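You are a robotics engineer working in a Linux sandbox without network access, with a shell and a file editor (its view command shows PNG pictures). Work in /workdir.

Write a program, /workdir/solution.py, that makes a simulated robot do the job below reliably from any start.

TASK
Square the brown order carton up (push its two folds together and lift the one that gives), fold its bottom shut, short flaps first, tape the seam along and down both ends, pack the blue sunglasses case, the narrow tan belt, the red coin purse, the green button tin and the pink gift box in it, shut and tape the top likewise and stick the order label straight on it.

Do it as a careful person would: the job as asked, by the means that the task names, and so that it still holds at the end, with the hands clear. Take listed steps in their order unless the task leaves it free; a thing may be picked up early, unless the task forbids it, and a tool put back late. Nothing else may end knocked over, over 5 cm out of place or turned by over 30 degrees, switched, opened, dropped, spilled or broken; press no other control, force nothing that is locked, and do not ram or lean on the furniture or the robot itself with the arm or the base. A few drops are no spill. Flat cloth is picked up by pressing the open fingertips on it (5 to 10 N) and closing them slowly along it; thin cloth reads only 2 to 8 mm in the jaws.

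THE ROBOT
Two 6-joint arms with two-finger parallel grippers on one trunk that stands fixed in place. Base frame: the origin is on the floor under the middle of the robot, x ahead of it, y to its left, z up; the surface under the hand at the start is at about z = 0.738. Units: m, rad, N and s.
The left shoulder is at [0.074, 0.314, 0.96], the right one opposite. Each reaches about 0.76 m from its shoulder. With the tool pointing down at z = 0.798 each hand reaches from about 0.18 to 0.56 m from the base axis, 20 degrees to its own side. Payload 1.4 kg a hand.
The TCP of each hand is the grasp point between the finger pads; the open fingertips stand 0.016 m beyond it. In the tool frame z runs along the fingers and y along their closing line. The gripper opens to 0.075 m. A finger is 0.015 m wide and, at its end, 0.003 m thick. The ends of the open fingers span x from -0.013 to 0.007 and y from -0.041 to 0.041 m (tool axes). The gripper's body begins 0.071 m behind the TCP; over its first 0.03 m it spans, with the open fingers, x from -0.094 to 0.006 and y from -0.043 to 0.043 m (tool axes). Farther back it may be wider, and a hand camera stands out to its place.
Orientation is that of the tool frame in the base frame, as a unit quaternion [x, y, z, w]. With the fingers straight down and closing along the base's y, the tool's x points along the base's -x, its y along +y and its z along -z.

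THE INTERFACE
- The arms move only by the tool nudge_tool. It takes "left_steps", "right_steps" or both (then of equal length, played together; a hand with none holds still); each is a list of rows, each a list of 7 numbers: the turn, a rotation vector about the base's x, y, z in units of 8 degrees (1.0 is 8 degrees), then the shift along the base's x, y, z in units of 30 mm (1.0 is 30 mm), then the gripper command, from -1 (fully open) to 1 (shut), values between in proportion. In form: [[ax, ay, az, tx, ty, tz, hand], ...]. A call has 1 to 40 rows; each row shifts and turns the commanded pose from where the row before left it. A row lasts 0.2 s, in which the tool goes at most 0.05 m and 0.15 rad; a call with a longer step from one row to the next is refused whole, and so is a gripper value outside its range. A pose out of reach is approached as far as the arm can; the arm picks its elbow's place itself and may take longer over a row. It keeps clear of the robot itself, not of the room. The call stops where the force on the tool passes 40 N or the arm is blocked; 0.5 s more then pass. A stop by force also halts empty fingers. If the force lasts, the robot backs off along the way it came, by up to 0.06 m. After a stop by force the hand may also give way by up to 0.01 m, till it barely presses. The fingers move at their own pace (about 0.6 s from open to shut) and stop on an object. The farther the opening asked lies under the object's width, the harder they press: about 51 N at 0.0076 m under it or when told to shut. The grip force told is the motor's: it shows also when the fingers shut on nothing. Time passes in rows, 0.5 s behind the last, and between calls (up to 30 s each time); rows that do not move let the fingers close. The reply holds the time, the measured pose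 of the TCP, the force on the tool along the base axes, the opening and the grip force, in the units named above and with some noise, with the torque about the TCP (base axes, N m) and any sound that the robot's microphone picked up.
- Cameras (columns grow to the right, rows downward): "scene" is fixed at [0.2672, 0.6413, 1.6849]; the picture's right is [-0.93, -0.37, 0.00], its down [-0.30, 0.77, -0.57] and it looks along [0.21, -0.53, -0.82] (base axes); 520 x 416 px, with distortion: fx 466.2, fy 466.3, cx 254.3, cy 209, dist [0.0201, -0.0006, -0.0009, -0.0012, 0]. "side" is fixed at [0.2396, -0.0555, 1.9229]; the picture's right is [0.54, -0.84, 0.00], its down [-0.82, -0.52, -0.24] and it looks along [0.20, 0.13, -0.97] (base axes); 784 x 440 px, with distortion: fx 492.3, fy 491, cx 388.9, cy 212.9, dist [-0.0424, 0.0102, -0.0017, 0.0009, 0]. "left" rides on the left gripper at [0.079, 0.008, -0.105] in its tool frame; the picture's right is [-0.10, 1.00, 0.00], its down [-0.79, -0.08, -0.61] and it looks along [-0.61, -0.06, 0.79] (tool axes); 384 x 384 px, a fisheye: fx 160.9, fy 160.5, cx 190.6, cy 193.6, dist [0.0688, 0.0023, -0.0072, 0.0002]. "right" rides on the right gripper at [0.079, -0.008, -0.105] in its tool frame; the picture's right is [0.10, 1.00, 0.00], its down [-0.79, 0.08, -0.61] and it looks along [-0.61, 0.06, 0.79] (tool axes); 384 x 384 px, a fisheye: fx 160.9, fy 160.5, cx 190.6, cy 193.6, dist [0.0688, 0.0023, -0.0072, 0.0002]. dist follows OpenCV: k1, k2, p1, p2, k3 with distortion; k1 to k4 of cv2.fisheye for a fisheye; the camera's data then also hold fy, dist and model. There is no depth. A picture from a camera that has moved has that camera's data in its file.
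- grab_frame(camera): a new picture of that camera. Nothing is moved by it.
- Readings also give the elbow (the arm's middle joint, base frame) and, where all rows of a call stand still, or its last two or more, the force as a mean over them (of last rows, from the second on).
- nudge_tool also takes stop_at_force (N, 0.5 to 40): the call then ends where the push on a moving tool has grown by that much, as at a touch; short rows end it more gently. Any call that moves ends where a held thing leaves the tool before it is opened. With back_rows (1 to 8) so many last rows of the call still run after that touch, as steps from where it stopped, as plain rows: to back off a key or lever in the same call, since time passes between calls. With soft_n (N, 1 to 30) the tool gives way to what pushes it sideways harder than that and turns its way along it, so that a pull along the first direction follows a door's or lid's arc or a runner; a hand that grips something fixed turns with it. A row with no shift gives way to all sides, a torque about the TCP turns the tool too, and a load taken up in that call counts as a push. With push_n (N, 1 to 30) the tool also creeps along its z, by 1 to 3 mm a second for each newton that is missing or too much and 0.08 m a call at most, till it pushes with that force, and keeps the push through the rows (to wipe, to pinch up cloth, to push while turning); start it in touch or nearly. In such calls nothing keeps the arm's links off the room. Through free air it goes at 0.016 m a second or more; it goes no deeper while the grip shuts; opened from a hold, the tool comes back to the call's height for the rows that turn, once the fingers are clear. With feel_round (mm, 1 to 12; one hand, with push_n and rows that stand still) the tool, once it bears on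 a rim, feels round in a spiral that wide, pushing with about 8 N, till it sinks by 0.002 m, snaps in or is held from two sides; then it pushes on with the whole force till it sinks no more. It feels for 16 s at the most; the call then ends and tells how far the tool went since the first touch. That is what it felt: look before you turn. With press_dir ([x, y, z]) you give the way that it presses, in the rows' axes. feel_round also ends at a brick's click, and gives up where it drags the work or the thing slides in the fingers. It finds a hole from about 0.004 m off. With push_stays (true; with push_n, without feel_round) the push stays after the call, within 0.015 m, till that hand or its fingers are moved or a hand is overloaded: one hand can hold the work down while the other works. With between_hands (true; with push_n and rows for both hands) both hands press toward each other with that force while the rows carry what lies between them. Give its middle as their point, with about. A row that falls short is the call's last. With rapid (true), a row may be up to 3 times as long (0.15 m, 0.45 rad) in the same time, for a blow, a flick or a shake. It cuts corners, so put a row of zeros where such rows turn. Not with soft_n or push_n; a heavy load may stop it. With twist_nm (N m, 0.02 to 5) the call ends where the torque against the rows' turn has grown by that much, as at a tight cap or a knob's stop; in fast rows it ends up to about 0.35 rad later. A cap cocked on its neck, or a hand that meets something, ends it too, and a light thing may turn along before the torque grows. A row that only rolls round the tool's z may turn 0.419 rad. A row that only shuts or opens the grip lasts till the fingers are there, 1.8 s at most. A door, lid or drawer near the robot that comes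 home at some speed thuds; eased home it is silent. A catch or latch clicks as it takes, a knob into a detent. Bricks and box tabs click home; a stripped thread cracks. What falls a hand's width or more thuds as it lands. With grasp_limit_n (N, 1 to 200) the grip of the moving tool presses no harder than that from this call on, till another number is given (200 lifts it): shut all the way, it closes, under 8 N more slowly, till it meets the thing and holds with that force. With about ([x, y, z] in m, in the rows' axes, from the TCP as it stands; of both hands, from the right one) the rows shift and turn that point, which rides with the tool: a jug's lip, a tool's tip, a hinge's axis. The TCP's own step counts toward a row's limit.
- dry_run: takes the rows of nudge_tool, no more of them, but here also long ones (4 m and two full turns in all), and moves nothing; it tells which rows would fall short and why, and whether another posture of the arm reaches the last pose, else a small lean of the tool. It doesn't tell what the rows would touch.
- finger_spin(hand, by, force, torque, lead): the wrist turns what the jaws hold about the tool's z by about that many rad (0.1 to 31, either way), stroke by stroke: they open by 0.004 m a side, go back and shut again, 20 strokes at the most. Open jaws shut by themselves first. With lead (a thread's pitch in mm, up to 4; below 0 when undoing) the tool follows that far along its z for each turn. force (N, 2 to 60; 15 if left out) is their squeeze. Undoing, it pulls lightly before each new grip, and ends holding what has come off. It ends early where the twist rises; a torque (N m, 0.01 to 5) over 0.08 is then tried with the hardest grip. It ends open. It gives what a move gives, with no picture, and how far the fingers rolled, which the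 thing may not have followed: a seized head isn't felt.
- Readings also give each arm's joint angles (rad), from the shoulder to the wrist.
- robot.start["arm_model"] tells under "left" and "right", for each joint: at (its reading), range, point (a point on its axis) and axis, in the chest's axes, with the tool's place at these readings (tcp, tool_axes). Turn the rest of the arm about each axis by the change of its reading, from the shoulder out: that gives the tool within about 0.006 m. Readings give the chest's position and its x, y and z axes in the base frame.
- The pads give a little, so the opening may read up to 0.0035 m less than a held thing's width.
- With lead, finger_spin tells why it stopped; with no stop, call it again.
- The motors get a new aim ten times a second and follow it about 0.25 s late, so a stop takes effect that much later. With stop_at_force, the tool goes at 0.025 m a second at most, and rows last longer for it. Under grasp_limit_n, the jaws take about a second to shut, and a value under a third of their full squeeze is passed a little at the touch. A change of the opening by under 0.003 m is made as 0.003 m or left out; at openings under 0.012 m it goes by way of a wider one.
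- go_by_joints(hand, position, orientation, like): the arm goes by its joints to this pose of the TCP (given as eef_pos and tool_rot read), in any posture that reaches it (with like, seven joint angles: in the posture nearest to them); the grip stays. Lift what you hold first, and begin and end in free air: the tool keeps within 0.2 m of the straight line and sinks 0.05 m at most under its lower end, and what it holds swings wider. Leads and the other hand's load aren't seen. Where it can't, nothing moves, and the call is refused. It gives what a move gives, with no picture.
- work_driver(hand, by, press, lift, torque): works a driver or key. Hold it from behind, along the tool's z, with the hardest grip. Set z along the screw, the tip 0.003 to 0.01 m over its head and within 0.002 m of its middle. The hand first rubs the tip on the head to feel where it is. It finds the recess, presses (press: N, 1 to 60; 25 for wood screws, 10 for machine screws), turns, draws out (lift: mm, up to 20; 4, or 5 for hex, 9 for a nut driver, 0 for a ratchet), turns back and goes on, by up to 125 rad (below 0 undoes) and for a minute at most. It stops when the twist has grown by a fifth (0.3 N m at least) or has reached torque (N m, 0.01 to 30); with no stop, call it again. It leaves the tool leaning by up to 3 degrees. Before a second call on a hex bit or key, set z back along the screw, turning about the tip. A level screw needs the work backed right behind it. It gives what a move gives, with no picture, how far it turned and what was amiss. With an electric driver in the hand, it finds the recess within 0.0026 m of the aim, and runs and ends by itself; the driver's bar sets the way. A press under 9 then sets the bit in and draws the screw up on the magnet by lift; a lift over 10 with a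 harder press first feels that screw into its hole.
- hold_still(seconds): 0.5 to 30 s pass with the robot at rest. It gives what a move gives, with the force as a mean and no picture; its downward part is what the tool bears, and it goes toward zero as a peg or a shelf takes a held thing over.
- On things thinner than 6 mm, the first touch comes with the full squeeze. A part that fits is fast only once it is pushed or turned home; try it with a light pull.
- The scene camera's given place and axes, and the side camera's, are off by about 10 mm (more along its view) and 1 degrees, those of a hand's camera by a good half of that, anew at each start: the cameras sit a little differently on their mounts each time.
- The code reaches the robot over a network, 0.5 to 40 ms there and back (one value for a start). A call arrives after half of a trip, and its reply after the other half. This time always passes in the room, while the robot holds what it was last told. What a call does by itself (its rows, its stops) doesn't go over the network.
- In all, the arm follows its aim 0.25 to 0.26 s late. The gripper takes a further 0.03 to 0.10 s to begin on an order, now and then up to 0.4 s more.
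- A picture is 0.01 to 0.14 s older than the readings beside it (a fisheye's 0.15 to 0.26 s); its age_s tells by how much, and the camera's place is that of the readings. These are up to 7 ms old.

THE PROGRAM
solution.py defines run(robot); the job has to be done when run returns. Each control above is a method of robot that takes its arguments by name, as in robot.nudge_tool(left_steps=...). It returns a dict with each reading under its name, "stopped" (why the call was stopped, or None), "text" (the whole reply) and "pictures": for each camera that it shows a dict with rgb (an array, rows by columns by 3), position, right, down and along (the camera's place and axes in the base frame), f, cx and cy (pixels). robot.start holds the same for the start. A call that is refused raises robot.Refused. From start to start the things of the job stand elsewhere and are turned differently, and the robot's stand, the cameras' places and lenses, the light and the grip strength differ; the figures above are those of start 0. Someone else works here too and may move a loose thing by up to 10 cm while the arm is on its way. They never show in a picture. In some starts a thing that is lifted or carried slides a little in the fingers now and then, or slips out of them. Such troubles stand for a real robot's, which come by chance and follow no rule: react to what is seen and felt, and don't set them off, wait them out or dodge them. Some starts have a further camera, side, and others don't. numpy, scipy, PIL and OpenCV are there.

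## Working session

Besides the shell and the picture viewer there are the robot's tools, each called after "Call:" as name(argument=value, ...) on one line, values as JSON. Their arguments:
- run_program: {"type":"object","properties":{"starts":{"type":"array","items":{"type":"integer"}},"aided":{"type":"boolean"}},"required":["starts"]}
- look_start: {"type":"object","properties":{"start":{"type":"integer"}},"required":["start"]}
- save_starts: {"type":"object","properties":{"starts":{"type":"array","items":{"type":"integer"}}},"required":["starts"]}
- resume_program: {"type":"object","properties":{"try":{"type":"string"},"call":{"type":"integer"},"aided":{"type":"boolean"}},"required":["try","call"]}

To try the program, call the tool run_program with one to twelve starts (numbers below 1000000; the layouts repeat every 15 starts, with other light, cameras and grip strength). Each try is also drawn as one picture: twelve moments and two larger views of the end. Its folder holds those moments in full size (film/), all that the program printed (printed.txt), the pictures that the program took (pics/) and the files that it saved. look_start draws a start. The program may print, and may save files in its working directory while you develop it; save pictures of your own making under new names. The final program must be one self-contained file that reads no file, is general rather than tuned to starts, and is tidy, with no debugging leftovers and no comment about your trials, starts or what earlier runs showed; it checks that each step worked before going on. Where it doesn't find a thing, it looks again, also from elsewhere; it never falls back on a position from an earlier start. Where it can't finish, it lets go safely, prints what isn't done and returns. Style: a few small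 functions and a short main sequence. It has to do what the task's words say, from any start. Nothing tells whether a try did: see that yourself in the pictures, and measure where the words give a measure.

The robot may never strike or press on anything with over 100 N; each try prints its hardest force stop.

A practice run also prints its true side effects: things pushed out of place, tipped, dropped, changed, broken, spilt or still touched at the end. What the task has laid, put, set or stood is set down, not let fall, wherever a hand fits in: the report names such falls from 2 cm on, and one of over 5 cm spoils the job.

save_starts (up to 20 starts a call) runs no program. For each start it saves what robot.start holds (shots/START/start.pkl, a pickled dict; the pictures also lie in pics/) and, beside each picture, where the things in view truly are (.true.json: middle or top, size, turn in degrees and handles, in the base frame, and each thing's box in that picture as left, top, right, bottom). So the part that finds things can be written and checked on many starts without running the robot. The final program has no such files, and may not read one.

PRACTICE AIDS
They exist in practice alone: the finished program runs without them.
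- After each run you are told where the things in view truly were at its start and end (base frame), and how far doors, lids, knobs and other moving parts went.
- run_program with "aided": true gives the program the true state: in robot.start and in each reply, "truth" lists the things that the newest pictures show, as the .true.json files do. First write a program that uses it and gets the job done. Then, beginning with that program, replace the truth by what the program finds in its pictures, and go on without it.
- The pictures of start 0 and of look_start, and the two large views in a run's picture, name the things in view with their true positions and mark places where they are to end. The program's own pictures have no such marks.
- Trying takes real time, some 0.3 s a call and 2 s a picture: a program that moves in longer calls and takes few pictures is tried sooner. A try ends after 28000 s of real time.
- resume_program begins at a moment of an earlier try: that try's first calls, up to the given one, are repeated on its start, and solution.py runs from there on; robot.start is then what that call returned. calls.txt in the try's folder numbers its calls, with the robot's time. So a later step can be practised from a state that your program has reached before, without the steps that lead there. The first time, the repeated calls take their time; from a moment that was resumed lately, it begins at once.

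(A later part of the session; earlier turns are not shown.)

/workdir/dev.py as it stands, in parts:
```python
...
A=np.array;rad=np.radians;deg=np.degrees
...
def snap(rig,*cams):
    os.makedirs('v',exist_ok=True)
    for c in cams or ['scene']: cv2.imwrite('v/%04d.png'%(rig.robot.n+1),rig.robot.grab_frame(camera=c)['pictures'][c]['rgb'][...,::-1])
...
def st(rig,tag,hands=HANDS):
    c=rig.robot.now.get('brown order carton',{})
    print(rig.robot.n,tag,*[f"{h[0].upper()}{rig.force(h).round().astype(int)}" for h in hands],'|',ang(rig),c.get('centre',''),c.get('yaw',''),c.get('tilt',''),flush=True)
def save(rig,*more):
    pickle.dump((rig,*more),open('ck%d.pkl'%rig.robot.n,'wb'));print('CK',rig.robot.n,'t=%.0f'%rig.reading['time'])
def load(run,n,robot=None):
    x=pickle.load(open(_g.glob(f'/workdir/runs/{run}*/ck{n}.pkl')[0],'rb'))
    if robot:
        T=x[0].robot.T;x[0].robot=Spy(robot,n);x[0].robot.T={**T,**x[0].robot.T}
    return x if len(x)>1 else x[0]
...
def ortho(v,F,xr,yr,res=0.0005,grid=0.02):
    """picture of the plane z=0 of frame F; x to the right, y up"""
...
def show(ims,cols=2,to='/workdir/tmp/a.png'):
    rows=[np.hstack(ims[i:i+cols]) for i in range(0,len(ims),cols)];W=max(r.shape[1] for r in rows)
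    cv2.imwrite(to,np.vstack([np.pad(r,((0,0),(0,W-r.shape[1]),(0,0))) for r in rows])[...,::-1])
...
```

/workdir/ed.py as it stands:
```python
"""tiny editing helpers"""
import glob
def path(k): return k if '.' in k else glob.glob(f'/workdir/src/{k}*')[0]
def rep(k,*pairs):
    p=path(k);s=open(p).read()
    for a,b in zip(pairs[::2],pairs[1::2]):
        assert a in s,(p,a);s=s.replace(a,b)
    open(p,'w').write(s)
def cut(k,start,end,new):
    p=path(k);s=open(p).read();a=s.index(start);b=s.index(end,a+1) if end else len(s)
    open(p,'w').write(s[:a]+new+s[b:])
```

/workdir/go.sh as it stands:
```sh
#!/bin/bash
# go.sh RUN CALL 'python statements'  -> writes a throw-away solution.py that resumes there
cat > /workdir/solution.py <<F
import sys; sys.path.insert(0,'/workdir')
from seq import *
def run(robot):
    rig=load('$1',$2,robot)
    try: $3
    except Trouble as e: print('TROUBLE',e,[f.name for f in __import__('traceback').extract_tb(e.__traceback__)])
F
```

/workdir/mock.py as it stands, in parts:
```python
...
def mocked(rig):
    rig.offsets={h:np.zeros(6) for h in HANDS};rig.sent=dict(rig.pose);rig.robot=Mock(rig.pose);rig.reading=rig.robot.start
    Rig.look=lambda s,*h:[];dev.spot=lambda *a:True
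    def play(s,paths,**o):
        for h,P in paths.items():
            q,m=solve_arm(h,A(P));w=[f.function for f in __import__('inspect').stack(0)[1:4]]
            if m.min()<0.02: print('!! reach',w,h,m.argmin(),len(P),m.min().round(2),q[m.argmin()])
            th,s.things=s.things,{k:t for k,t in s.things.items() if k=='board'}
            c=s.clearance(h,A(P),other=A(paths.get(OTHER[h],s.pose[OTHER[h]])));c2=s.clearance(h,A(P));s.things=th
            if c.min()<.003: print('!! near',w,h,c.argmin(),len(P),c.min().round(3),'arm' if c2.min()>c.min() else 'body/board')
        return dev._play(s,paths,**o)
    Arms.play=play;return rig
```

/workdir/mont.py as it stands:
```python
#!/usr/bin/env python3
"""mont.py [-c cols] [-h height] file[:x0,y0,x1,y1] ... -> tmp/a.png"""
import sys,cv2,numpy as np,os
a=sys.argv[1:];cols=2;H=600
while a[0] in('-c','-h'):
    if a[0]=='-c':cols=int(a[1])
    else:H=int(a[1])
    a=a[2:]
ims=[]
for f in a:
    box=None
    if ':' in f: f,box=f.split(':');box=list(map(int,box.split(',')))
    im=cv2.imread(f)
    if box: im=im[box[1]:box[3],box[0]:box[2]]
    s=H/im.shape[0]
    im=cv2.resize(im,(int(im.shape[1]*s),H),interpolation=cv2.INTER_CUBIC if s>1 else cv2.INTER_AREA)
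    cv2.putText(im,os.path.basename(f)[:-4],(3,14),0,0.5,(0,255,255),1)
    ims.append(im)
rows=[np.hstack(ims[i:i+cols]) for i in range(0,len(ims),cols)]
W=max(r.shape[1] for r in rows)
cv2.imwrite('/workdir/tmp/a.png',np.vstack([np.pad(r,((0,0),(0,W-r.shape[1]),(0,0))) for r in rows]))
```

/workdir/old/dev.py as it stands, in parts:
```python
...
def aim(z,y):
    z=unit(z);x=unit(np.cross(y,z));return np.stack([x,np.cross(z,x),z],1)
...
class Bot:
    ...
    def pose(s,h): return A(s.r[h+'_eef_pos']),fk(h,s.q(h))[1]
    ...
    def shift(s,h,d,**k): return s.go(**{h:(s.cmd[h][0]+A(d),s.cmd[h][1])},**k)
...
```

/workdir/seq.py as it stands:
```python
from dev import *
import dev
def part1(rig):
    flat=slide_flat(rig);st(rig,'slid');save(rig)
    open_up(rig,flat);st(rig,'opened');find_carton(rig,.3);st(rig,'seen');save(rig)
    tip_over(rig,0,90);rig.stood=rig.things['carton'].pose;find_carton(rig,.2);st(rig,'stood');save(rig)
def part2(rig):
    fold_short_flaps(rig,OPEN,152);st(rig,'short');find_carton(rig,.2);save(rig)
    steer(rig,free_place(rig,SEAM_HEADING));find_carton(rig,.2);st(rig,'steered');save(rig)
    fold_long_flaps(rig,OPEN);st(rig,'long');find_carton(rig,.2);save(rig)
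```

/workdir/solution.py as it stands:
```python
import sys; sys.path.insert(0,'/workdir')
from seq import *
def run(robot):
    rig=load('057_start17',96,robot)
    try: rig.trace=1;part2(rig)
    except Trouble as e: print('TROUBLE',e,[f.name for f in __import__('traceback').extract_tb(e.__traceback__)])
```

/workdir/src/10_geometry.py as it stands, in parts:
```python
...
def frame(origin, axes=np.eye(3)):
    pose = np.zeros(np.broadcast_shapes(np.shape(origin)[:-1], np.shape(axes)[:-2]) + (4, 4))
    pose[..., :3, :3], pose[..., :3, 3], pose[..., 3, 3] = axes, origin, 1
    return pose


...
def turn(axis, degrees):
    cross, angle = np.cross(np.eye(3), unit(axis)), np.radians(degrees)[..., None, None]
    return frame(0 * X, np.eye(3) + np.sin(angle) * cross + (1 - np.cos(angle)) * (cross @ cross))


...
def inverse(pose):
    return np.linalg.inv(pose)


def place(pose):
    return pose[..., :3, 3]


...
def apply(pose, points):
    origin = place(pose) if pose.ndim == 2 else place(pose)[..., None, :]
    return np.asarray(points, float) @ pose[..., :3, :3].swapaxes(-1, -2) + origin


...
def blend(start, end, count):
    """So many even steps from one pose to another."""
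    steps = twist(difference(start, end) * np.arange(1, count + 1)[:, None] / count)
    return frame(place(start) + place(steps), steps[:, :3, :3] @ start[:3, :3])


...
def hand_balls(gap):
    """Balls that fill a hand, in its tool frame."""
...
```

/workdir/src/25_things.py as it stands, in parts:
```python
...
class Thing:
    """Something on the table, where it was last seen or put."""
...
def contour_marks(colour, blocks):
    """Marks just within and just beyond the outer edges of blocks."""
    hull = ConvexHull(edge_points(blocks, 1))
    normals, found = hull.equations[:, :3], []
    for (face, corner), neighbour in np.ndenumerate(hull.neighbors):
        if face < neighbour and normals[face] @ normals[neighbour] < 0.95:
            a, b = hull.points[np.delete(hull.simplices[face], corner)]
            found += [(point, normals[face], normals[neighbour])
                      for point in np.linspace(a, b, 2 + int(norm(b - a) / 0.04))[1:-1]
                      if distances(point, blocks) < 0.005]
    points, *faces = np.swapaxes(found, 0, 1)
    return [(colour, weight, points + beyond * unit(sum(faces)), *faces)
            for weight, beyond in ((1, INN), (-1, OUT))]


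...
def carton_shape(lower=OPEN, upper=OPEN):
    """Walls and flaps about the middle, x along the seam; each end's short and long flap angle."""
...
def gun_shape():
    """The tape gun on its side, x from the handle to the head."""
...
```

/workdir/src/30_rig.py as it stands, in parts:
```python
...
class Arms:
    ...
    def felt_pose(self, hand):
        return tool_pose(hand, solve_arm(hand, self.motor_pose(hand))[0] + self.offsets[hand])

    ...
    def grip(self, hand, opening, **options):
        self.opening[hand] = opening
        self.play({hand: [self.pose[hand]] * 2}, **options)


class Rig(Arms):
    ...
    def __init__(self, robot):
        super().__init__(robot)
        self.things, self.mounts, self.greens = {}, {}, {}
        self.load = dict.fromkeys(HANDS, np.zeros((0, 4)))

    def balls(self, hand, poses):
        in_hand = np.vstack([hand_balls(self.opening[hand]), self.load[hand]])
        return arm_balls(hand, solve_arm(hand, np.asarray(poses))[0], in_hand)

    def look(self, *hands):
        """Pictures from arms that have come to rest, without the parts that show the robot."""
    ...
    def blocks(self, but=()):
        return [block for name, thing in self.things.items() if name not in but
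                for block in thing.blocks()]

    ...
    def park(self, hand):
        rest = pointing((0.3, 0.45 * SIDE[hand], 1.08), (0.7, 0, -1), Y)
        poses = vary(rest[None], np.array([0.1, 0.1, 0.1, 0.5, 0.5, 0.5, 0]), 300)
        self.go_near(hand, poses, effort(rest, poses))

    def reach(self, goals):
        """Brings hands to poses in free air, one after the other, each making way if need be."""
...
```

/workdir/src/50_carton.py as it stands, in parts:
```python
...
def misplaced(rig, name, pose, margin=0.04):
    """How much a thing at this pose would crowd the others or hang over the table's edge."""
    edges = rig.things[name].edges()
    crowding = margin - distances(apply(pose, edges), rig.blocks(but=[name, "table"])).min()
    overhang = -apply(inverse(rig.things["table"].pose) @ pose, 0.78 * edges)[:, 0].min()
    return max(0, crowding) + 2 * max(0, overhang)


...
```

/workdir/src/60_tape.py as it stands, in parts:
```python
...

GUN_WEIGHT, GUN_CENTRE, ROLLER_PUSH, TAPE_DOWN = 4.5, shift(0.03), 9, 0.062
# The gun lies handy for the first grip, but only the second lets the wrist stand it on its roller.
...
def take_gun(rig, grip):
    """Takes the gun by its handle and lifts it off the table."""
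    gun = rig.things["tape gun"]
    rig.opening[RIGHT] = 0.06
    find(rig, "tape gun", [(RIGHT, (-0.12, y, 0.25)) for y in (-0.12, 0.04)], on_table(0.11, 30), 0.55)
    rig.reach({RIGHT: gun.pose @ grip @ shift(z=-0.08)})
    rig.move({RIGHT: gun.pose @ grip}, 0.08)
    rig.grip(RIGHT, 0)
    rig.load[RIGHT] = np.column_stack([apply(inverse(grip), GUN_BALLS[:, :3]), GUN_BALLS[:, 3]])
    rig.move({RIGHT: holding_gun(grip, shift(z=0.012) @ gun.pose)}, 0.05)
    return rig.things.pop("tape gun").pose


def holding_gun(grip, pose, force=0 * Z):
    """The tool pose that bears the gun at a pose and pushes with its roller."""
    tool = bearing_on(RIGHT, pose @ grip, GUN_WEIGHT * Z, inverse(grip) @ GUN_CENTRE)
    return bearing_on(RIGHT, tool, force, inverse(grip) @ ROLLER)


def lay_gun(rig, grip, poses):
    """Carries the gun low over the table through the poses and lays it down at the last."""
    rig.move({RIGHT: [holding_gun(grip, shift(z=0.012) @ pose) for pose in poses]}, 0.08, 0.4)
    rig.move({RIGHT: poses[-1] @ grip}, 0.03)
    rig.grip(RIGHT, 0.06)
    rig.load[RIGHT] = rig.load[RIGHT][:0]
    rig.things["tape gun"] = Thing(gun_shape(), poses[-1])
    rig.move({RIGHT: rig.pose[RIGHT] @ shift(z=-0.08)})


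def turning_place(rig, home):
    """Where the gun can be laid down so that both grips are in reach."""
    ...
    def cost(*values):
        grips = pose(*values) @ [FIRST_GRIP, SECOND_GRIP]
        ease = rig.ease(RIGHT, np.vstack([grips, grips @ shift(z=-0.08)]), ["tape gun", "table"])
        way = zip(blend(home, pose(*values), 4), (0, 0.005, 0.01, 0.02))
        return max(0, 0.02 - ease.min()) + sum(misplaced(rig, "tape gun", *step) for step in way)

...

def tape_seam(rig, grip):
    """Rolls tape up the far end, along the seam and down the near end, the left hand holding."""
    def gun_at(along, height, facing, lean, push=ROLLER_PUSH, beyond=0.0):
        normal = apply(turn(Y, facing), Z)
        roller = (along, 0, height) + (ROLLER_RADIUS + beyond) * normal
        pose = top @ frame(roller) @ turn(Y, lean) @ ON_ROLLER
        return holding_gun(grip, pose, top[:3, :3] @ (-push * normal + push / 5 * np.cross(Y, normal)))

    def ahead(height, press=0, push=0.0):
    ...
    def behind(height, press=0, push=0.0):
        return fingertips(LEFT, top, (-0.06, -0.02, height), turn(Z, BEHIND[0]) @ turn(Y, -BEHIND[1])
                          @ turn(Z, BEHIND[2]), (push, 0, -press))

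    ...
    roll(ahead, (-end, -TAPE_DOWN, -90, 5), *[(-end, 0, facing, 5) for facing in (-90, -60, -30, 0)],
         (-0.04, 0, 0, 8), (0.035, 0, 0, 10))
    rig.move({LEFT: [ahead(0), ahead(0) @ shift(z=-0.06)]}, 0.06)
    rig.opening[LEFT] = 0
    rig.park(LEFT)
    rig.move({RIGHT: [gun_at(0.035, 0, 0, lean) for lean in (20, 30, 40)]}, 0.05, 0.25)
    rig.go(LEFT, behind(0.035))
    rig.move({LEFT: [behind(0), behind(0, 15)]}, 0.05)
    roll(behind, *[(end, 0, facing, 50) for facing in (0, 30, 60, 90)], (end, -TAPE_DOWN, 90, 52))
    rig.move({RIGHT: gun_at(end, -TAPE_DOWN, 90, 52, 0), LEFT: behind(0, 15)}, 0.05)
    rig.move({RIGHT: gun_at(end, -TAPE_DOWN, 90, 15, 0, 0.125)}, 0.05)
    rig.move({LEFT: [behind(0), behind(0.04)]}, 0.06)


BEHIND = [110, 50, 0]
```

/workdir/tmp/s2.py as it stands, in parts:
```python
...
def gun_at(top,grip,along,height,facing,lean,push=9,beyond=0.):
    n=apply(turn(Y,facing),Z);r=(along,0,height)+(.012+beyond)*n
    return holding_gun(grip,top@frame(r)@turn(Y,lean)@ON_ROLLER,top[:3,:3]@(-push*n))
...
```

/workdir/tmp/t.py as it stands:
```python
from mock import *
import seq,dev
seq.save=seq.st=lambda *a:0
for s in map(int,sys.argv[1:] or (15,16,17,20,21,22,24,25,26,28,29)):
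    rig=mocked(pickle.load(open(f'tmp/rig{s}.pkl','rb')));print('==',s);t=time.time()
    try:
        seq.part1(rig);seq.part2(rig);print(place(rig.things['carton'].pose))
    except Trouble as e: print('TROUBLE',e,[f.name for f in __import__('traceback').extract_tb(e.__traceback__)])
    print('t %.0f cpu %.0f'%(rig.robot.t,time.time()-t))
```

```bash
cd /workdir && ./py - <<'E'
from ed import *
rep('25','((1, INN), (-1, OUT))]','((1, -0.005), (-1, 0.003))]')
rep('60','9, 0.062','9, 0.06','def tape_seam(rig, grip):','''def fetch_gun(rig):
    """Takes the gun with the second grip. Returns where it lay at first and in between."""
    home = take_gun(rig, FIRST_GRIP)
    lay_gun(rig, FIRST_GRIP, blend(home, turning_place(rig, home), 6))
    return home, take_gun(rig, SECOND_GRIP)


def return_gun(rig, home, between):
    rig.reach({RIGHT: holding_gun(SECOND_GRIP, shift(z=0.06) @ between)})
    lay_gun(rig, SECOND_GRIP, [between])
    lay_gun(rig, FIRST_GRIP, blend(take_gun(rig, FIRST_GRIP), home, 6))


def tape_seam(rig):''','holding_gun(grip, pose, top[','holding_gun(SECOND_GRIP, pose, top[',
'''(-0.06, -0.02, height), turn(Z, BEHIND[0]) @ turn(Y, -BEHIND[1])
                          @ turn(Z, BEHIND[2]), (push, 0, -press))''','''(-0.03, -0.04, height), turn(Z, 118) @ turn(Y, -58),
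                          (push, 0, -press))''',
'facing, 50) for','facing, 40) for','90, 52)','90, 42)','90, 52, 0)','90, 42, 0)','gun_at(end, -TAPE_DOWN, 90, 15, 0, 0.125)','gun_at(end, 0.04, 90, 25, 0, 0.06)','BEHIND = [110, 50, 0]\n\n\n','',
'sum(misplaced(rig, "tape gun", *step) for step in way)','sum(misplaced(rig, "tape gun", *step) for step in way)',
'''    return rig.things.pop("tape gun").pose''','''    return gun.pose''')
rep('60','''    rig.load[RIGHT] = np.column_stack([apply(inverse(grip), GUN_BALLS[:, :3]), GUN_BALLS[:, 3]])''','''    rig.carry(RIGHT, "tape gun", grip, GUN_BALLS)''',
'''    rig.grip(RIGHT, 0.06)
    rig.load[RIGHT] = rig.load[RIGHT][:0]
    rig.things["tape gun"] = Thing(gun_shape(), poses[-1])''','''    rig.release(RIGHT, 0.06)
    rig.things["tape gun"].pose = poses[-1]''')
rep('30','''        self.load = dict.fromkeys(HANDS, np.zeros((0, 4)))
''','''        self.held, self.load = {}, {}

    def carry(self, hand, name, grip, balls):
        """Notes that a hand holds a thing; the tool's pose and the balls are in the thing's frame."""
        self.held[hand] = name
        self.load[hand] = np.column_stack([apply(inverse(grip), balls[:, :3]), balls[:, 3]])

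    def release(self, hand, opening):
        self.grip(hand, opening)
        self.held[hand], self.load[hand] = None, []
''','[hand_balls(self.opening[hand]), self.load[hand]]','[hand_balls(self.opening[hand]), *self.load.get(hand, [])]',
'''self.things.items() if name not in but
''','''self.things.items()
                if name not in (*but, *self.held.values())''','''values())                for block''','''values()) for block''')
rep('dev.py',"    if robot:\n","    if not hasattr(x[0],'held'): x[0].held={}\n    if robot:\n")
E
cat >> seq.py <<'E'
def part3(rig):
    rig.gunplaces=fetch_gun(rig);st(rig,'gun');save(rig)
def part4(rig):
    tape_seam(rig);st(rig,'taped');snap(rig);save(rig)
def part5(rig):
    rig.things['carton'].shape=carton_shape(OPEN,SHUT);return_gun(rig,*rig.gunplaces);save(rig)
E
sed -i 's/seq.part2(rig);/seq.part2(rig);seq.part3(rig);print([(place(p),heading(p)) for p in rig.gunplaces]);seq.part4(rig);seq.part5(rig);/; s/seq.save=seq.st=/seq.snap=seq.save=seq.st=/' tmp/t.py; ./py tmp/t.py
```

```text
== 15Traceback (most recent call last):
  File "/workdir/tmp/t.py", line 7, in <module>
    seq.part1(rig);seq.part2(rig);seq.part3(rig);print([(place(p),heading(p)) for p in rig.gunplaces]);seq.part4(rig);seq.part5(rig);print(place(rig.things['carton'].pose))
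    ~~~~~~~~~^^^^^
  File "/workdir/seq.py", line 4, in part1
    flat=slide_flat(rig);st(rig,'slid');save(rig)
  File "/workdir/src/50_carton.py", line 81, in slide_flat
    goal = free_place(rig, 0, 6)
  File "/workdir/src/50_carton.py", line 56, in free_place
    return pose(*search(lambda *values: misplaced(rig, "carton", pose(*values)),
                 ~~~~~~^^^^^^^^^^^^^^^^^^^^^^^^^^^^^^^^^^^^^^^^^^^^^^^^^^^^^^^^^
                        (*WORKPLACE, yaw), (0.1, 0.15, leeway)))
                        ^^^^^^^^^^^^^^^^^^^^^^^^^^^^^^^^^^^^^^^
  File "/workdir/src/10_geometry.py", line 105, in search
    best, least = np.zeros(len(usual)), cost(*usual)
                                        ~~~~^^^^^^^^
  File "/workdir/src/50_carton.py", line 56, in <lambda>
    return pose(*search(lambda *values: misplaced(rig, "carton", pose(*values)),
                                        ~~~~~~~~~^^^^^^^^^^^^^^^^^^^^^^^^^^^^^^
  File "/workdir/src/50_carton.py", line 45, in misplaced
    crowding = margin - distances(apply(pose, edges), rig.blocks(but=[name, "table"])).min()
                                                      ~~~~~~~~~~^^^^^^^^^^^^^^^^^^^^^
  File "/workdir/src/30_rig.py", line 122, in blocks
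    if name not in (*but, *self.held.values()) for block in thing.blocks()]
                           ^^^^^^^^^
AttributeError: 'Rig' object has no attribute 'held'
```

```bash
cd /workdir && sed -i 's/^    rig.offsets={h:np.zeros(6)/    rig.__dict__.setdefault("held",{});rig.offsets={h:np.zeros(6)/' mock.py; ./py tmp/t.py | sed 's/np.float64//g; s/array//g'
```

```text
== 15
[(([ 0.5  , -0.348,  0.764]), (-0.8156153787096706)), (([ 0.481, -0.27 ,  0.764]), (-53.39970255409821))]
!! near ['move', 'tape_seam', 'part4'] left 3 9 -0.012 arm
[0.443 0.019 0.871]
t 301 cpu 12
== 16
[(([ 0.375, -0.455,  0.779]), (-11.523724069420528)), (([ 0.373, -0.4  ,  0.779]), (-70.23275524311374))]
!! near ['move', 'tape_seam', 'part4'] left 3 9 -0.012 arm
[0.44  0.02  0.886]
t 299 cpu 12
== 17
[(([ 0.396, -0.324,  0.766]), (-0.2256967931005491)), (([ 0.544, -0.332,  0.766]), (-63.01521297199977))]
!! near ['move', 'tape_seam', 'part4'] left 3 9 -0.012 arm
[0.44  0.02  0.873]
t 297 cpu 12
== 20
!! reach ['move', 'open_up', 'part1'] right 1 2 -0.01 [0.469 0.745 0.738 1.543 1.654 0.471]
[(([ 0.454, -0.359,  0.778]), (11.822726960430204)), (([ 0.442, -0.291,  0.778]), (-53.637136854465176))]
!! near ['move', 'tape_seam', 'part4'] left 3 9 -0.012 arm
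[0.44  0.02  0.885]
t 296 cpu 11
== 21
[(([ 0.519, -0.164,  0.775]), (10.144644232213658)), (([ 0.466, -0.242,  0.775]), (75.70149404425216))]
!! near ['move', 'tape_seam', 'part4'] left 3 9 -0.01 arm
!! near ['move', 'roll', 'tape_seam'] right 10 11 -0.003 arm
!! near ['move', 'roll', 'tape_seam'] left 10 11 -0.003 arm
!! near ['move', 'roll', 'tape_seam'] right 0 3 -0.003 arm
!! near ['move', 'roll', 'tape_seam'] left 0 3 -0.003 arm
!! near ['move', 'roll', 'tape_seam'] right 0 3 -0.002 arm
!! near ['move', 'roll', 'tape_seam'] left 0 3 -0.002 arm
!! near ['move', 'roll', 'tape_seam'] right 1 2 -0.003 arm
!! near ['move', 'roll', 'tape_seam'] left 1 2 -0.003 arm
!! near ['move', 'roll', 'tape_seam'] right 0 9 -0.001 arm
!! near ['move', 'roll', 'tape_seam'] left 0 9 -0.001 arm
!! near ['move', 'tape_seam', 'part4'] right 3 4 -0.003 arm
!! near ['move', 'tape_seam', 'part4'] left 3 4 -0.003 arm
!! near ['move', 'tape_seam', 'part4'] right 1 13 -0.006 arm
!! near ['move', 'tape_seam', 'part4'] left 7 8 0.001 arm
[0.438 0.066 0.882]
t 314 cpu 13
== 22
[(([ 0.475, -0.313,  0.777]), (-3.1335684374623174)), (([ 0.455, -0.252,  0.777]), (-50.65871686045207))]
!! near ['move', 'tape_seam', 'part4'] left 3 9 -0.012 arm
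[0.44  0.02  0.884]
t 299 cpu 13
== 24
[(([ 0.423, -0.271,  0.77 ]), (-2.1486718579580826)), (([ 0.433, -0.238,  0.77 ]), (-46.406890809651664))]
!! near ['move', 'tape_seam', 'part4'] left 3 9 -0.012 arm
[0.44  0.02  0.877]
t 300 cpu 12
== 25
[(([ 0.405, -0.264,  0.776]), (0.9183938943387827)), (([ 0.388, -0.182,  0.776]), (-37.127567665930776))]
!! near ['move', 'tape_seam', 'part4'] left 3 9 -0.012 arm
[0.44  0.02  0.883]
t 297 cpu 12
== 26
[(([ 0.531, -0.237,  0.768]), (0.12470251569906647)), (([ 0.506, -0.25 ,  0.768]), (64.35115893289982))]
!! near ['move', 'tape_seam', 'part4'] left 3 9 -0.013 arm
[0.456 0.015 0.875]
t 301 cpu 12
== 28
[(([ 0.535, -0.293,  0.777]), (-1.6615783545439458)), (([ 0.476, -0.293,  0.777]), (56.13659724562973))]
!! near ['move', 'tape_seam', 'part4'] left 3 9 -0.013 arm
[0.473 0.021 0.884]
t 304 cpu 13
== 29
[(([ 0.446, -0.395,  0.773]), (-3.006008348422193)), (([ 0.45 , -0.32 ,  0.773]), (-58.56172123029014))]
!! near ['move', 'tape_seam', 'part4'] left 3 9 -0.012 arm
[0.44 0.02 0.88]
t 295 cpu 12
```

```bash
cd /workdir && ./py - <<'E'
from ed import *
rep('dev.py',"c.get('tilt',''),flush=True)","c.get('tilt',''),gunst(rig),flush=True)","def save(","""def gunst(rig):
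    if rig.held.get(RIGHT)!='tape gun' or not hasattr(rig,'gunplaces'): return ''
    G=rig.felt_pose(RIGHT)@inverse(SECOND_GRIP);top=rig.things['carton'].pose@shift(z=WALL/2+CARD/2);F=inverse(top)@G@ROLLER;t=rig.robot.now.get('red tape gun')
    mm=lambda v:(A(v)*1000).round().astype(int)
    return 'roller %s lam %.0f tilt %.0f'%(mm(place(F)),deg(np.arctan2(-F[0,0],-F[2,0])),deg(F[2,2]))+(' inhand %s %s'%tuple(mm(apply(inverse(G)@rig.gauge,[t['centre'],t['handles'][0]]))) if t else '')+' Ltip %s'%mm(place(inverse(top)@rig.felt_pose(LEFT)@FINGERTIP))
def save(""")
E
./go.sh 058_start17 132 'rig.things["carton"].shape=carton_shape(OPEN,(90,54));find_carton(rig,.1);part3(rig);rig.trace=1;part4(rig)'
```

```text
(no output)
```

Call:
resume_program(try="058_start17", call=132, aided=true)

```text
start 17: the program ran to its end; ended at 359 s after 55 calls; force stops 0; side effects: ord gun is still touched; picture: runs/059_start17/film.png
truly, at the start (base frame, m): brown order carton middle [0.393, 0.117, 0.738], turned -79.0 degrees; blue sunglasses case middle [0.454, 0.428, 0.757], turned 132.0 degrees; brown order carton inside top [0.349, 0.109, 0.824], turned -79.0 degrees; narrow tan belt middle [0.422, 0.337, 0.754], turned 129.0 degrees; red coin purse middle [0.495, 0.513, 0.752], turned 134.0 degrees; green button tin middle [0.359, 0.415, 0.751], turned 149.0 degrees; pink gift box middle [0.555, 0.439, 0.755], turned 123.0 degrees; order label middle [0.429, -0.47, 0.811], turned -97.0 degrees; brown order carton back bottom flap middle [0.332, -0.067, 0.747], turned to 0.0 degrees (shut 90.0, open 0.0); brown order carton front bottom flap middle [0.301, 0.099, 0.738], turned to 0.0 degrees (shut 90.0, open 0.0); brown order carton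 left bottom flap middle [0.298, 0.135, 0.744], turned to 0.0 degrees (shut 90.0, open 0.0); brown order carton back wall middle [0.425, -0.05, 0.747], turned to 178.0 degrees (shut 90.0, open 0.0); brown order carton left wall middle [0.387, 0.151, 0.744], turned to 2.0 degrees (shut 90.0, open 0.0); brown order carton back top flap middle [0.517, -0.033, 0.747], turned to 0.0 degrees (shut 90.0, open 0.0); brown order carton front top flap middle [0.486, 0.134, 0.738], turned to 0.0 degrees (shut 90.0, open 0.0); brown order carton left top flap middle [0.475, 0.168, 0.744], turned to 0.0 degrees (shut 90.0, open 0.0)
truly, at the end (base frame, m): brown order carton middle [0.416, -0.052, 0.872], turned -21.0 degrees; blue sunglasses case middle [0.454, 0.428, 0.757], turned 132.0 degrees; brown order carton inside top [0.447, 0.029, 0.917], turned -21.0 degrees; narrow tan belt middle [0.422, 0.337, 0.754], turned 129.0 degrees; red coin purse middle [0.495, 0.513, 0.752], turned 134.0 degrees; green button tin middle [0.359, 0.415, 0.751], turned 149.0 degrees; pink gift box middle [0.555, 0.439, 0.755], turned 123.0 degrees; order label middle [0.429, -0.47, 0.811], turned -97.0 degrees; brown order carton back bottom flap middle [0.469, 0.067, 0.923], turned to 90.3 degrees (shut 90.0, open 0.0); red tape gun middle [0.243, 0.118, 1.107], turned -22.0 degrees; brown order carton right bottom flap middle [0.524, 0.001, 0.918], turned to 92.0 degrees (shut 90.0, open 0.0); brown order carton back wall middle [0.484, 0.108, 0.872], turned to 92.2 degrees (shut 90.0, open 0.0); brown order carton front bottom flap middle [0.432, -0.012, 0.923], turned to 90.3 degrees (shut 90.0, open 0.0); brown order carton left bottom flap middle [0.376, 0.055, 0.917], turned to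 92.6 degrees (shut 90.0, open 0.0); brown order carton right wall middle [0.564, -0.016, 0.872], turned to 87.8 degrees (shut 90.0, open 0.0); brown order carton left wall middle [0.337, 0.072, 0.872], turned to 87.8 degrees (shut 90.0, open 0.0)
truly, parts that move: brown order carton back bottom flap turns from 90 (shut) to 0 (open) degrees: 0 at the start, 0 to 90.3 on the way, 90.3 at the end; brown order carton front bottom flap turns from 90 (shut) to 0 (open) degrees: 0 at the start, 0 to 90.4 on the way, 90.3 at the end; brown order carton left bottom flap turns from 90 (shut) to 0 (open) degrees: 0 at the start, 0 to 152 on the way, 92.6 at the end; brown order carton back wall turns from 90 (shut) to 0 (open) degrees: 178 at the start, 90.2 to 178 on the way, 92.2 at the end; brown order carton left wall turns from 90 (shut) to 0 (open) degrees: 2 at the start, 2 to 89.8 on the way, 87.8 at the end; brown order carton back top flap turns from 90 (shut) to 0 (open) degrees: 0 at the start, 0 to 0.3 on the way, 0.3 at the end; brown order carton front top flap turns from 90 (shut) to 0 (open) degrees: 0 at the start, 0 to 0.2 on the way, 0.2 at the end; brown order carton left top flap turns from 90 (shut) to 0 (open) degrees: 0 at the start, 0 to 0 on the way, -0 at the end
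72] -21.0 90 roller [41 -5 14] lam 9 tilt -1 inhand [2 0 2] [-91 -20   2] Ltip [ 254 -345  142]
176 tape_seam L[1 0 2] R[-1  0  7] | bbf=90 fbf=90 lbf=92 lw=87 rbf=92 [0.416, -0.05, 0.872] -21.0 90 roller [ 49 -10  12] lam 38 tilt -1 inhand [ 1  1 -1] [-92 -18  -1] Ltip [ 255 -345  142]
177 _go2 L[-1  0  0] R[0 2 7] | bbf=90 fbf=90 lbf=92 lw=87 rbf=92 [0.416, -0.051, 0.872] -21.0 90 roller [ 49 -10  12] lam 38 tilt -1 inhand [ 1  1 -1] [-92 -20   0] Ltip [-30 -41  43]
178 tape_seam L[-1  0 15] R[0 1 6] | bbf=90 fbf=90 lbf=92 lw=87 rbf=92 [0.416, -0.051, 0.872] -21.0 90 roller [ 49 -10  12] lam 38 tilt -1 inhand [ 1  1 -1] [-92 -20   0] Ltip [-30 -43   0]
  # 179 ['heard: rip, rip']
179 roll L[ 0  0 15] R[ 1  0 -4] | bbf=90 fbf=90 lbf=92 lw=87 rbf=92 [0.416, -0.052, 0.872] -21.0 90 roller [154  24 -29] lam 34 tilt 6 inhand [ 5 -4 -1] [-88 -22   0] Ltip [-31 -43   0]
180 roll L[-1  0 15] R[ 0 -3 -5] | bbf=90 fbf=90 lbf=92 lw=87 rbf=92 [0.416, -0.052, 0.872] -21.0 90 roller [130  36 -24] lam 39 tilt 8 inhand [ 6 -3  0] [-87 -21   0] Ltip [-20 -37   0]
  # 181 ['heard: snap']
181 roll L[ 0  0 17] R[-2  1 -3] | bbf=90 fbf=90 lbf=92 lw=87 rbf=92 [0.416, -0.052, 0.872] -21.0 90 roller [124  31 -17] lam 41 tilt 6 inhand [ 3 -5 -1] [-90 -24   0] Ltip [-10 -32   0]
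  # 182 ['heard: rip']
182 roll L[ 1  0 18] R[-5  1 -3] | bbf=90 fbf=90 lbf=92 lw=87 rbf=92 [0.416, -0.052, 0.872] -21.0 90 roller [121  17  -4] lam 42 tilt 3 inhand [ 2 -6 -2] [-92 -24   0] Ltip [ -7 -30   0]
  # 183 ['heard: rip']
183 roll L[-1  0 16] R[-5  3 -2] | bbf=90 fbf=90 lbf=92 lw=87 rbf=92 [0.416, -0.052, 0.872] -21.0 90 roller [123  10 -60] lam 44 tilt 2 inhand [ 3 -5 -2] [-91 -23  -1] Ltip [ -7 -30   0]
184 tape_seam L[ 2  0 14] R[-1  1 -5] | bbf=90 fbf=90 lbf=92 lw=87 rbf=92 [0.416, -0.052, 0.872] -21.0 90 roller [135   1 -60] lam 42 tilt 1 inhand [ 6 -4 -1] [-88 -23  -1] Ltip [-26 -39   1]
  # 185 ['heard: snap']
185 tape_seam L[ 2  0 14] R[ 0 -2 -5] | bbf=90 fbf=90 lbf=92 lw=87 rbf=92 [0.416, -0.052, 0.872] -21.0 90 roller [196  -1  41] lam 25 tilt -0 inhand [ 6 -6  0] [-88 -25   1] Ltip [-27 -39   1]
186 tape_seam L[ 0  0 -1] R[ 0 -1 -6] | bbf=90 fbf=90 lbf=92 lw=87 rbf=92 [0.416, -0.052, 0.872] -21.0 90 roller [196  -2  42] lam 25 tilt -0 inhand [ 6 -6  1] [-86 -24   0] Ltip [-29 -40  46]
186 taped L[ 0  0 -1] R[ 0 -1 -6] | bbf=90 fbf=90 lbf=92 lw=87 rbf=92 [0.416, -0.052, 0.872] -21.0 90 roller [196  -2  42] lam 25 tilt -0 inhand [ 6 -6  1] [-86 -24   0] Ltip [-29 -40  46]
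CK 187 t=359
```

```bash
cd /workdir && sed 's/lbf=92 lw=87 rbf=92//' runs/059_start17/printed.txt | head -30; ls runs/059_start17 runs/059_start17/pics | tail -20
```

```text
133 _go2 L[2 0 1] R[2 0 2] | bbf=52 fbf=52  [0.409, -0.048, 0.872] -21.0 90 
136 _go2 L[1 0 1] R[ 0 -1 -1] | bbf=52 fbf=52  [0.409, -0.048, 0.872] -21.0 90 
  see 138 carton 0.70  [0.437 0.027] 157 skew 1 moved 6 err [1 4 0] [0.  0.  0.3]
139 _go2 L[2 0 1] R[1 0 0] | bbf=52 fbf=52  [0.409, -0.048, 0.872] -21.0 90 
142 _go2 L[2 0 2] R[-1 -1  0] | bbf=52 fbf=52  [0.409, -0.048, 0.872] -21.0 90 
  see 144 tape gun 0.76  [ 0.393 -0.331] -4  moved 6 err [-3  0  0] [0.  0.  0.4]
145 _go2 L[2 0 1] R[2 0 0] | bbf=52 fbf=52  [0.409, -0.048, 0.872] -21.0 90 
146 take_gun L[1 0 0] R[-2  1  0] | bbf=52 fbf=52  [0.409, -0.048, 0.872] -21.0 90 
147 take_gun L[ 1 -1  2] R[-1  0  1] | bbf=52 fbf=52  [0.409, -0.048, 0.872] -21.0 90 
148 take_gun L[ 1 -1  2] R[ 1  0 -7] | bbf=52 fbf=52  [0.409, -0.048, 0.872] -21.0 90 
149 lay_gun L[2 0 2] R[-1  0 -5] | bbf=52 fbf=52 lbf=92 lw=87 [0.409, -0.048, 0.872] -21.0 90 
150 lay_gun L[1 0 1] R[ 0  0 -1] | bbf=52 fbf=52 lbf=92 lw=87 [0.409, -0.048, 0.872] -21.0 90 
151 release L[2 0 1] R[0 1 1] | bbf=52 fbf=52 lbf=92 lw=87 [0.409, -0.048, 0.872] -21.0 90 
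152 lay_gun L[2 0 2] R[ 0  0 -1] | bbf=52 fbf=52  [0.409, -0.048, 0.872] -21.0 90 
153 _go2 L[1 0 2] R[-1  2  0] | bbf=52 fbf=52  [0.409, -0.048, 0.872] -21.0 90 
156 _go2 L[1 1 1] R[2 0 1] | bbf=52 fbf=52 lbf=92 lw=87 [0.409, -0.048, 0.872] -21.0 90 
  see 158 tape gun 0.82  [ 0.474 -0.257] -53  moved 7 err [-6  4  0] [ 0.   0.  -1.7]
159 _go2 L[2 0 1] R[2 0 0] | bbf=52 fbf=52 lbf=92 lw=87 [0.409, -0.048, 0.872] -21.0 90 
160 take_gun L[2 0 1] R[-2 -1  0] | bbf=52 fbf=52 lbf=92 lw=87 [0.409, -0.048, 0.872] -21.0 90 
161 take_gun L[1 0 1] R[1 0 2] | bbf=52 fbf=52 lbf=92 lw=87 [0.409, -0.048, 0.872] -21.0 90 
162 take_gun L[ 1 -1  0] R[ 0  0 -6] | bbf=52 fbf=52 lbf=92 lw=87 [0.409, -0.048, 0.872] -21.0 90 
162 gun L[ 1 -1  0] R[ 0  0 -6] | bbf=52 fbf=52 lbf=92 lw=87 [0.409, -0.048, 0.872] -21.0 90 roller [-245  358 -148] lam 90 tilt 57 inhand [ 7 -1 -2] [-86 -19  -2] Ltip [119 -75 131]
CK 162 t=303
163 _go2 L[-1  0  0] R[ 1 -1 -5] | bbf=52 fbf=52  [0.409, -0.048, 0.872] -21.0 90 roller [-244  358 -148] lam 90 tilt 57 inhand [ 7 -1 -2] [-86 -19  -2] Ltip [86  1 81]
164 _go2 L[-1  1  0] R[ 0  0 -4] | bbf=52 fbf=52  [0.409, -0.048, 0.872] -21.0 90 roller [-166    3  -16] lam 5 tilt 0 inhand [ 4 -2  3] [-89 -20   3] Ltip [86  1 81]
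165 tape_seam L[-4  3 21] R[-2 -1 -5] | bbf=90 fbf=90  [0.408, -0.05, 0.872] -21.0 90 roller [-166    3  -16] lam 5 tilt 0 inhand [ 4 -3  4] [-89 -21   4] Ltip [97 -1 -3]
166 tape_seam L[-6  4 21] R[ 5  1 -4] | bbf=90 fbf=90  [0.408, -0.05, 0.872] -21.0 90 roller [-139    2  -58] lam 6 tilt 0 inhand [6 0 3] [-88 -19   3] Ltip [96 -1 -3]
167 roll L[-9  6 21] R[ 4 -4 -5] | bbf=90 fbf=90  [0.408, -0.051, 0.872] -21.0 90 roller [-130   -2  -57] lam 5 tilt -0 inhand [4 5 5] [-89 -15   5] Ltip [95 -3 -1]
  # 168 ['heard: rip, rip']
168 roll L[-4  4 14] R[-1  0 -2] | bbf=90 fbf=90  [0.414, -0.054, 0.872] -21.0 90 roller [-62  -3  15] lam -6 tilt -1 inhand [ 4 -3  3] [-88 -22   2] Ltip [88 -1  2]
solution.py
v

runs/059_start17/pics:
160_right.json
160_right.png
163_left.json
163_left.png
167_right.json
167_right.png
170_right.json
170_right.png
173_right.json
173_right.png
185_right.json
185_right.png
189_right.json
189_right.png
221_scene.json
221_scene.png
```

```bash
cd /workdir && sed 's/lbf=92 lw=87 rbf=92//' runs/059_start17/printed.txt | sed -n 31,48p; ls runs/059_start17/film; ./mont.py -c 2 -h 560 runs/059_start17/film/*end* 
```

```text
169 roll L[-4  4 14] R[-2 -1  0] | bbf=90 fbf=90  [0.415, -0.055, 0.872] -21.0 90 roller [-35   9  15] lam -12 tilt 1 inhand [ 4 -4  3] [-89 -22   3] Ltip [87 -1  2]
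170 roll L[-3  2 14] R[ 0 -1  5] | bbf=90 fbf=90  [0.415, -0.055, 0.872] -21.0 90 roller [-37  10  13] lam -11 tilt 1 inhand [ 4 -6  2] [-89 -24   3] Ltip [88  0  1]
  # 171 ['heard: rip']
171 roll L[-3  2 17] R[-4  0  5] | bbf=90 fbf=90  [0.415, -0.055, 0.872] -21.0 90 roller [-60   6  12] lam -6 tilt 1 inhand [ 2 -8  1] [-92 -26   2] Ltip [89 -1  0]
  # 172 ['heard: rip']
172 roll L[-3  2 17] R[2 0 8] | bbf=90 fbf=90  [0.415, -0.055, 0.872] -21.0 90 roller [-29  -3  13] lam 6 tilt -0 inhand [ 1 -1  2] [-92 -20   2] Ltip [89 -1  0]
  # 173 ['heard: rip, rip']
173 roll L[-2  1 17] R[2 1 8] | bbf=90 fbf=90  [0.415, -0.055, 0.872] -21.0 90 roller [40 -5 14] lam 9 tilt -1 inhand [ 2 -1  1] [-91 -20   2] Ltip [89 -1  0]
174 tape_seam L[ 1  0 -1] R[1 0 7] | bbf=90 fbf=90  [0.415, -0.055, 0.872] -21.0 90 roller [41 -5 14] lam 9 tilt -1 inhand [ 2 -1  2] [-91 -20   2] Ltip [123   0  51]
175 _go2 L[0 0 0] R[2 1 7] | bbf=90 fbf=90  [0.415, -0.054, 0.872] -21.0 90 roller [41 -5 14] lam 9 tilt -1 inhand [2 0 2] [-91 -20   2] Ltip [ 254 -345  142]
176 tape_seam L[1 0 2] R[-1  0  7] | bbf=90 fbf=90  [0.416, -0.05, 0.872] -21.0 90 roller [ 49 -10  12] lam 38 tilt -1 inhand [ 1  1 -1] [-92 -18  -1] Ltip [ 255 -345  142]
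177 _go2 L[-1  0  0] R[0 2 7] | bbf=90 fbf=90  [0.416, -0.051, 0.872] -21.0 90 roller [ 49 -10  12] lam 38 tilt -1 inhand [ 1  1 -1] [-92 -20   0] Ltip [-30 -41  43]
178 tape_seam L[-1  0 15] R[0 1 6] | bbf=90 fbf=90  [0.416, -0.051, 0.872] -21.0 90 roller [ 49 -10  12] lam 38 tilt -1 inhand [ 1  1 -1] [-92 -20   0] Ltip [-30 -43   0]
  # 179 ['heard: rip, rip']
179 roll L[ 0  0 15] R[ 1  0 -4] | bbf=90 fbf=90  [0.416, -0.052, 0.872] -21.0 90 roller [154  24 -29] lam 34 tilt 6 inhand [ 5 -4 -1] [-88 -22   0] Ltip [-31 -43   0]
180 roll L[-1  0 15] R[ 0 -3 -5] | bbf=90 fbf=90  [0.416, -0.052, 0.872] -21.0 90 roller [130  36 -24] lam 39 tilt 8 inhand [ 6 -3  0] [-87 -21   0] Ltip [-20 -37   0]
  # 181 ['heard: snap']
181 roll L[ 0  0 17] R[-2  1 -3] | bbf=90 fbf=90  [0.416, -0.052, 0.872] -21.0 90 roller [124  31 -17] lam 41 tilt 6 inhand [ 3 -5 -1] [-90 -24   0] Ltip [-10 -32   0]
00_161s.png
01_170s.png
02_203s.png
03_215s.png
04_231s.png
05_248s.png
06_275s.png
07_291s.png
08_311s.png
09_329s.png
10_359s.png
11_359s.png[ WARN:0@0.007] global loadsave.cpp:275 findDecoder imread_('runs/059_start17/film/*end*'): can't open/read file: check file path/integrity
Traceback (most recent call last):
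  File "/workdir/./mont.py", line 15, in <module>
    s=H/im.shape[0]
        ^^^^^^^^
AttributeError: 'NoneType' object has no attribute 'shape'
```

View /workdir/runs/059_start17/film.png

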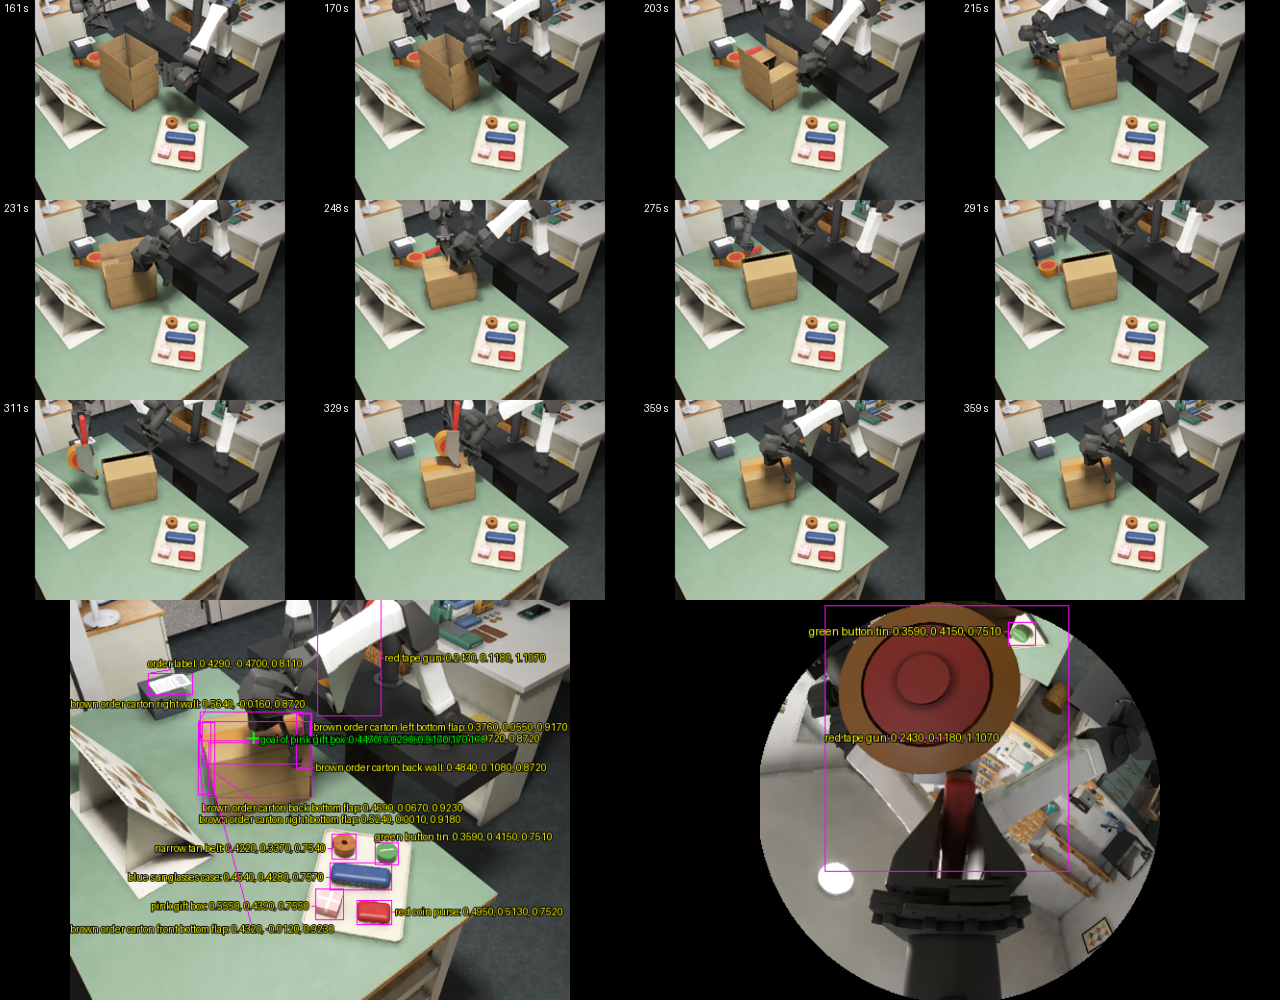

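```bash
cd /workdir && cat >> seq.py <<'E'
def inspect(rig,far=True):
    C=rig.things['carton'].pose;ims=[]
    for h,t,o in((LEFT,(0,0,.05),(0,-.03,.2)),(LEFT,(.12,0,.02),(.15,-.13,.13)),(RIGHT if far else LEFT,(-.12,0,.02),(-.1,.12 if far else -.12,.15))):
        rig.park(OTHER[h]) if len(ims)!=1 else 0
        rig.aim(h,apply(C,t),C[:3,:3]@o);v=rig.look(h)[0]
        F=C@(shift(z=.053) if not t[0] else shift(np.sign(t[0])*.123,0,0)@turn(Z,90*np.sign(t[0]))@turn(X,90))
        ims.append(ortho(v,F,(-.14,.14) if not t[0] else (-.07,.07),(-.09,.09),.0005))
    show(ims,3,'tape.png')
E
./go.sh 059_start17 187 'part5(rig);inspect(rig)'
```

```text
(no output)
```

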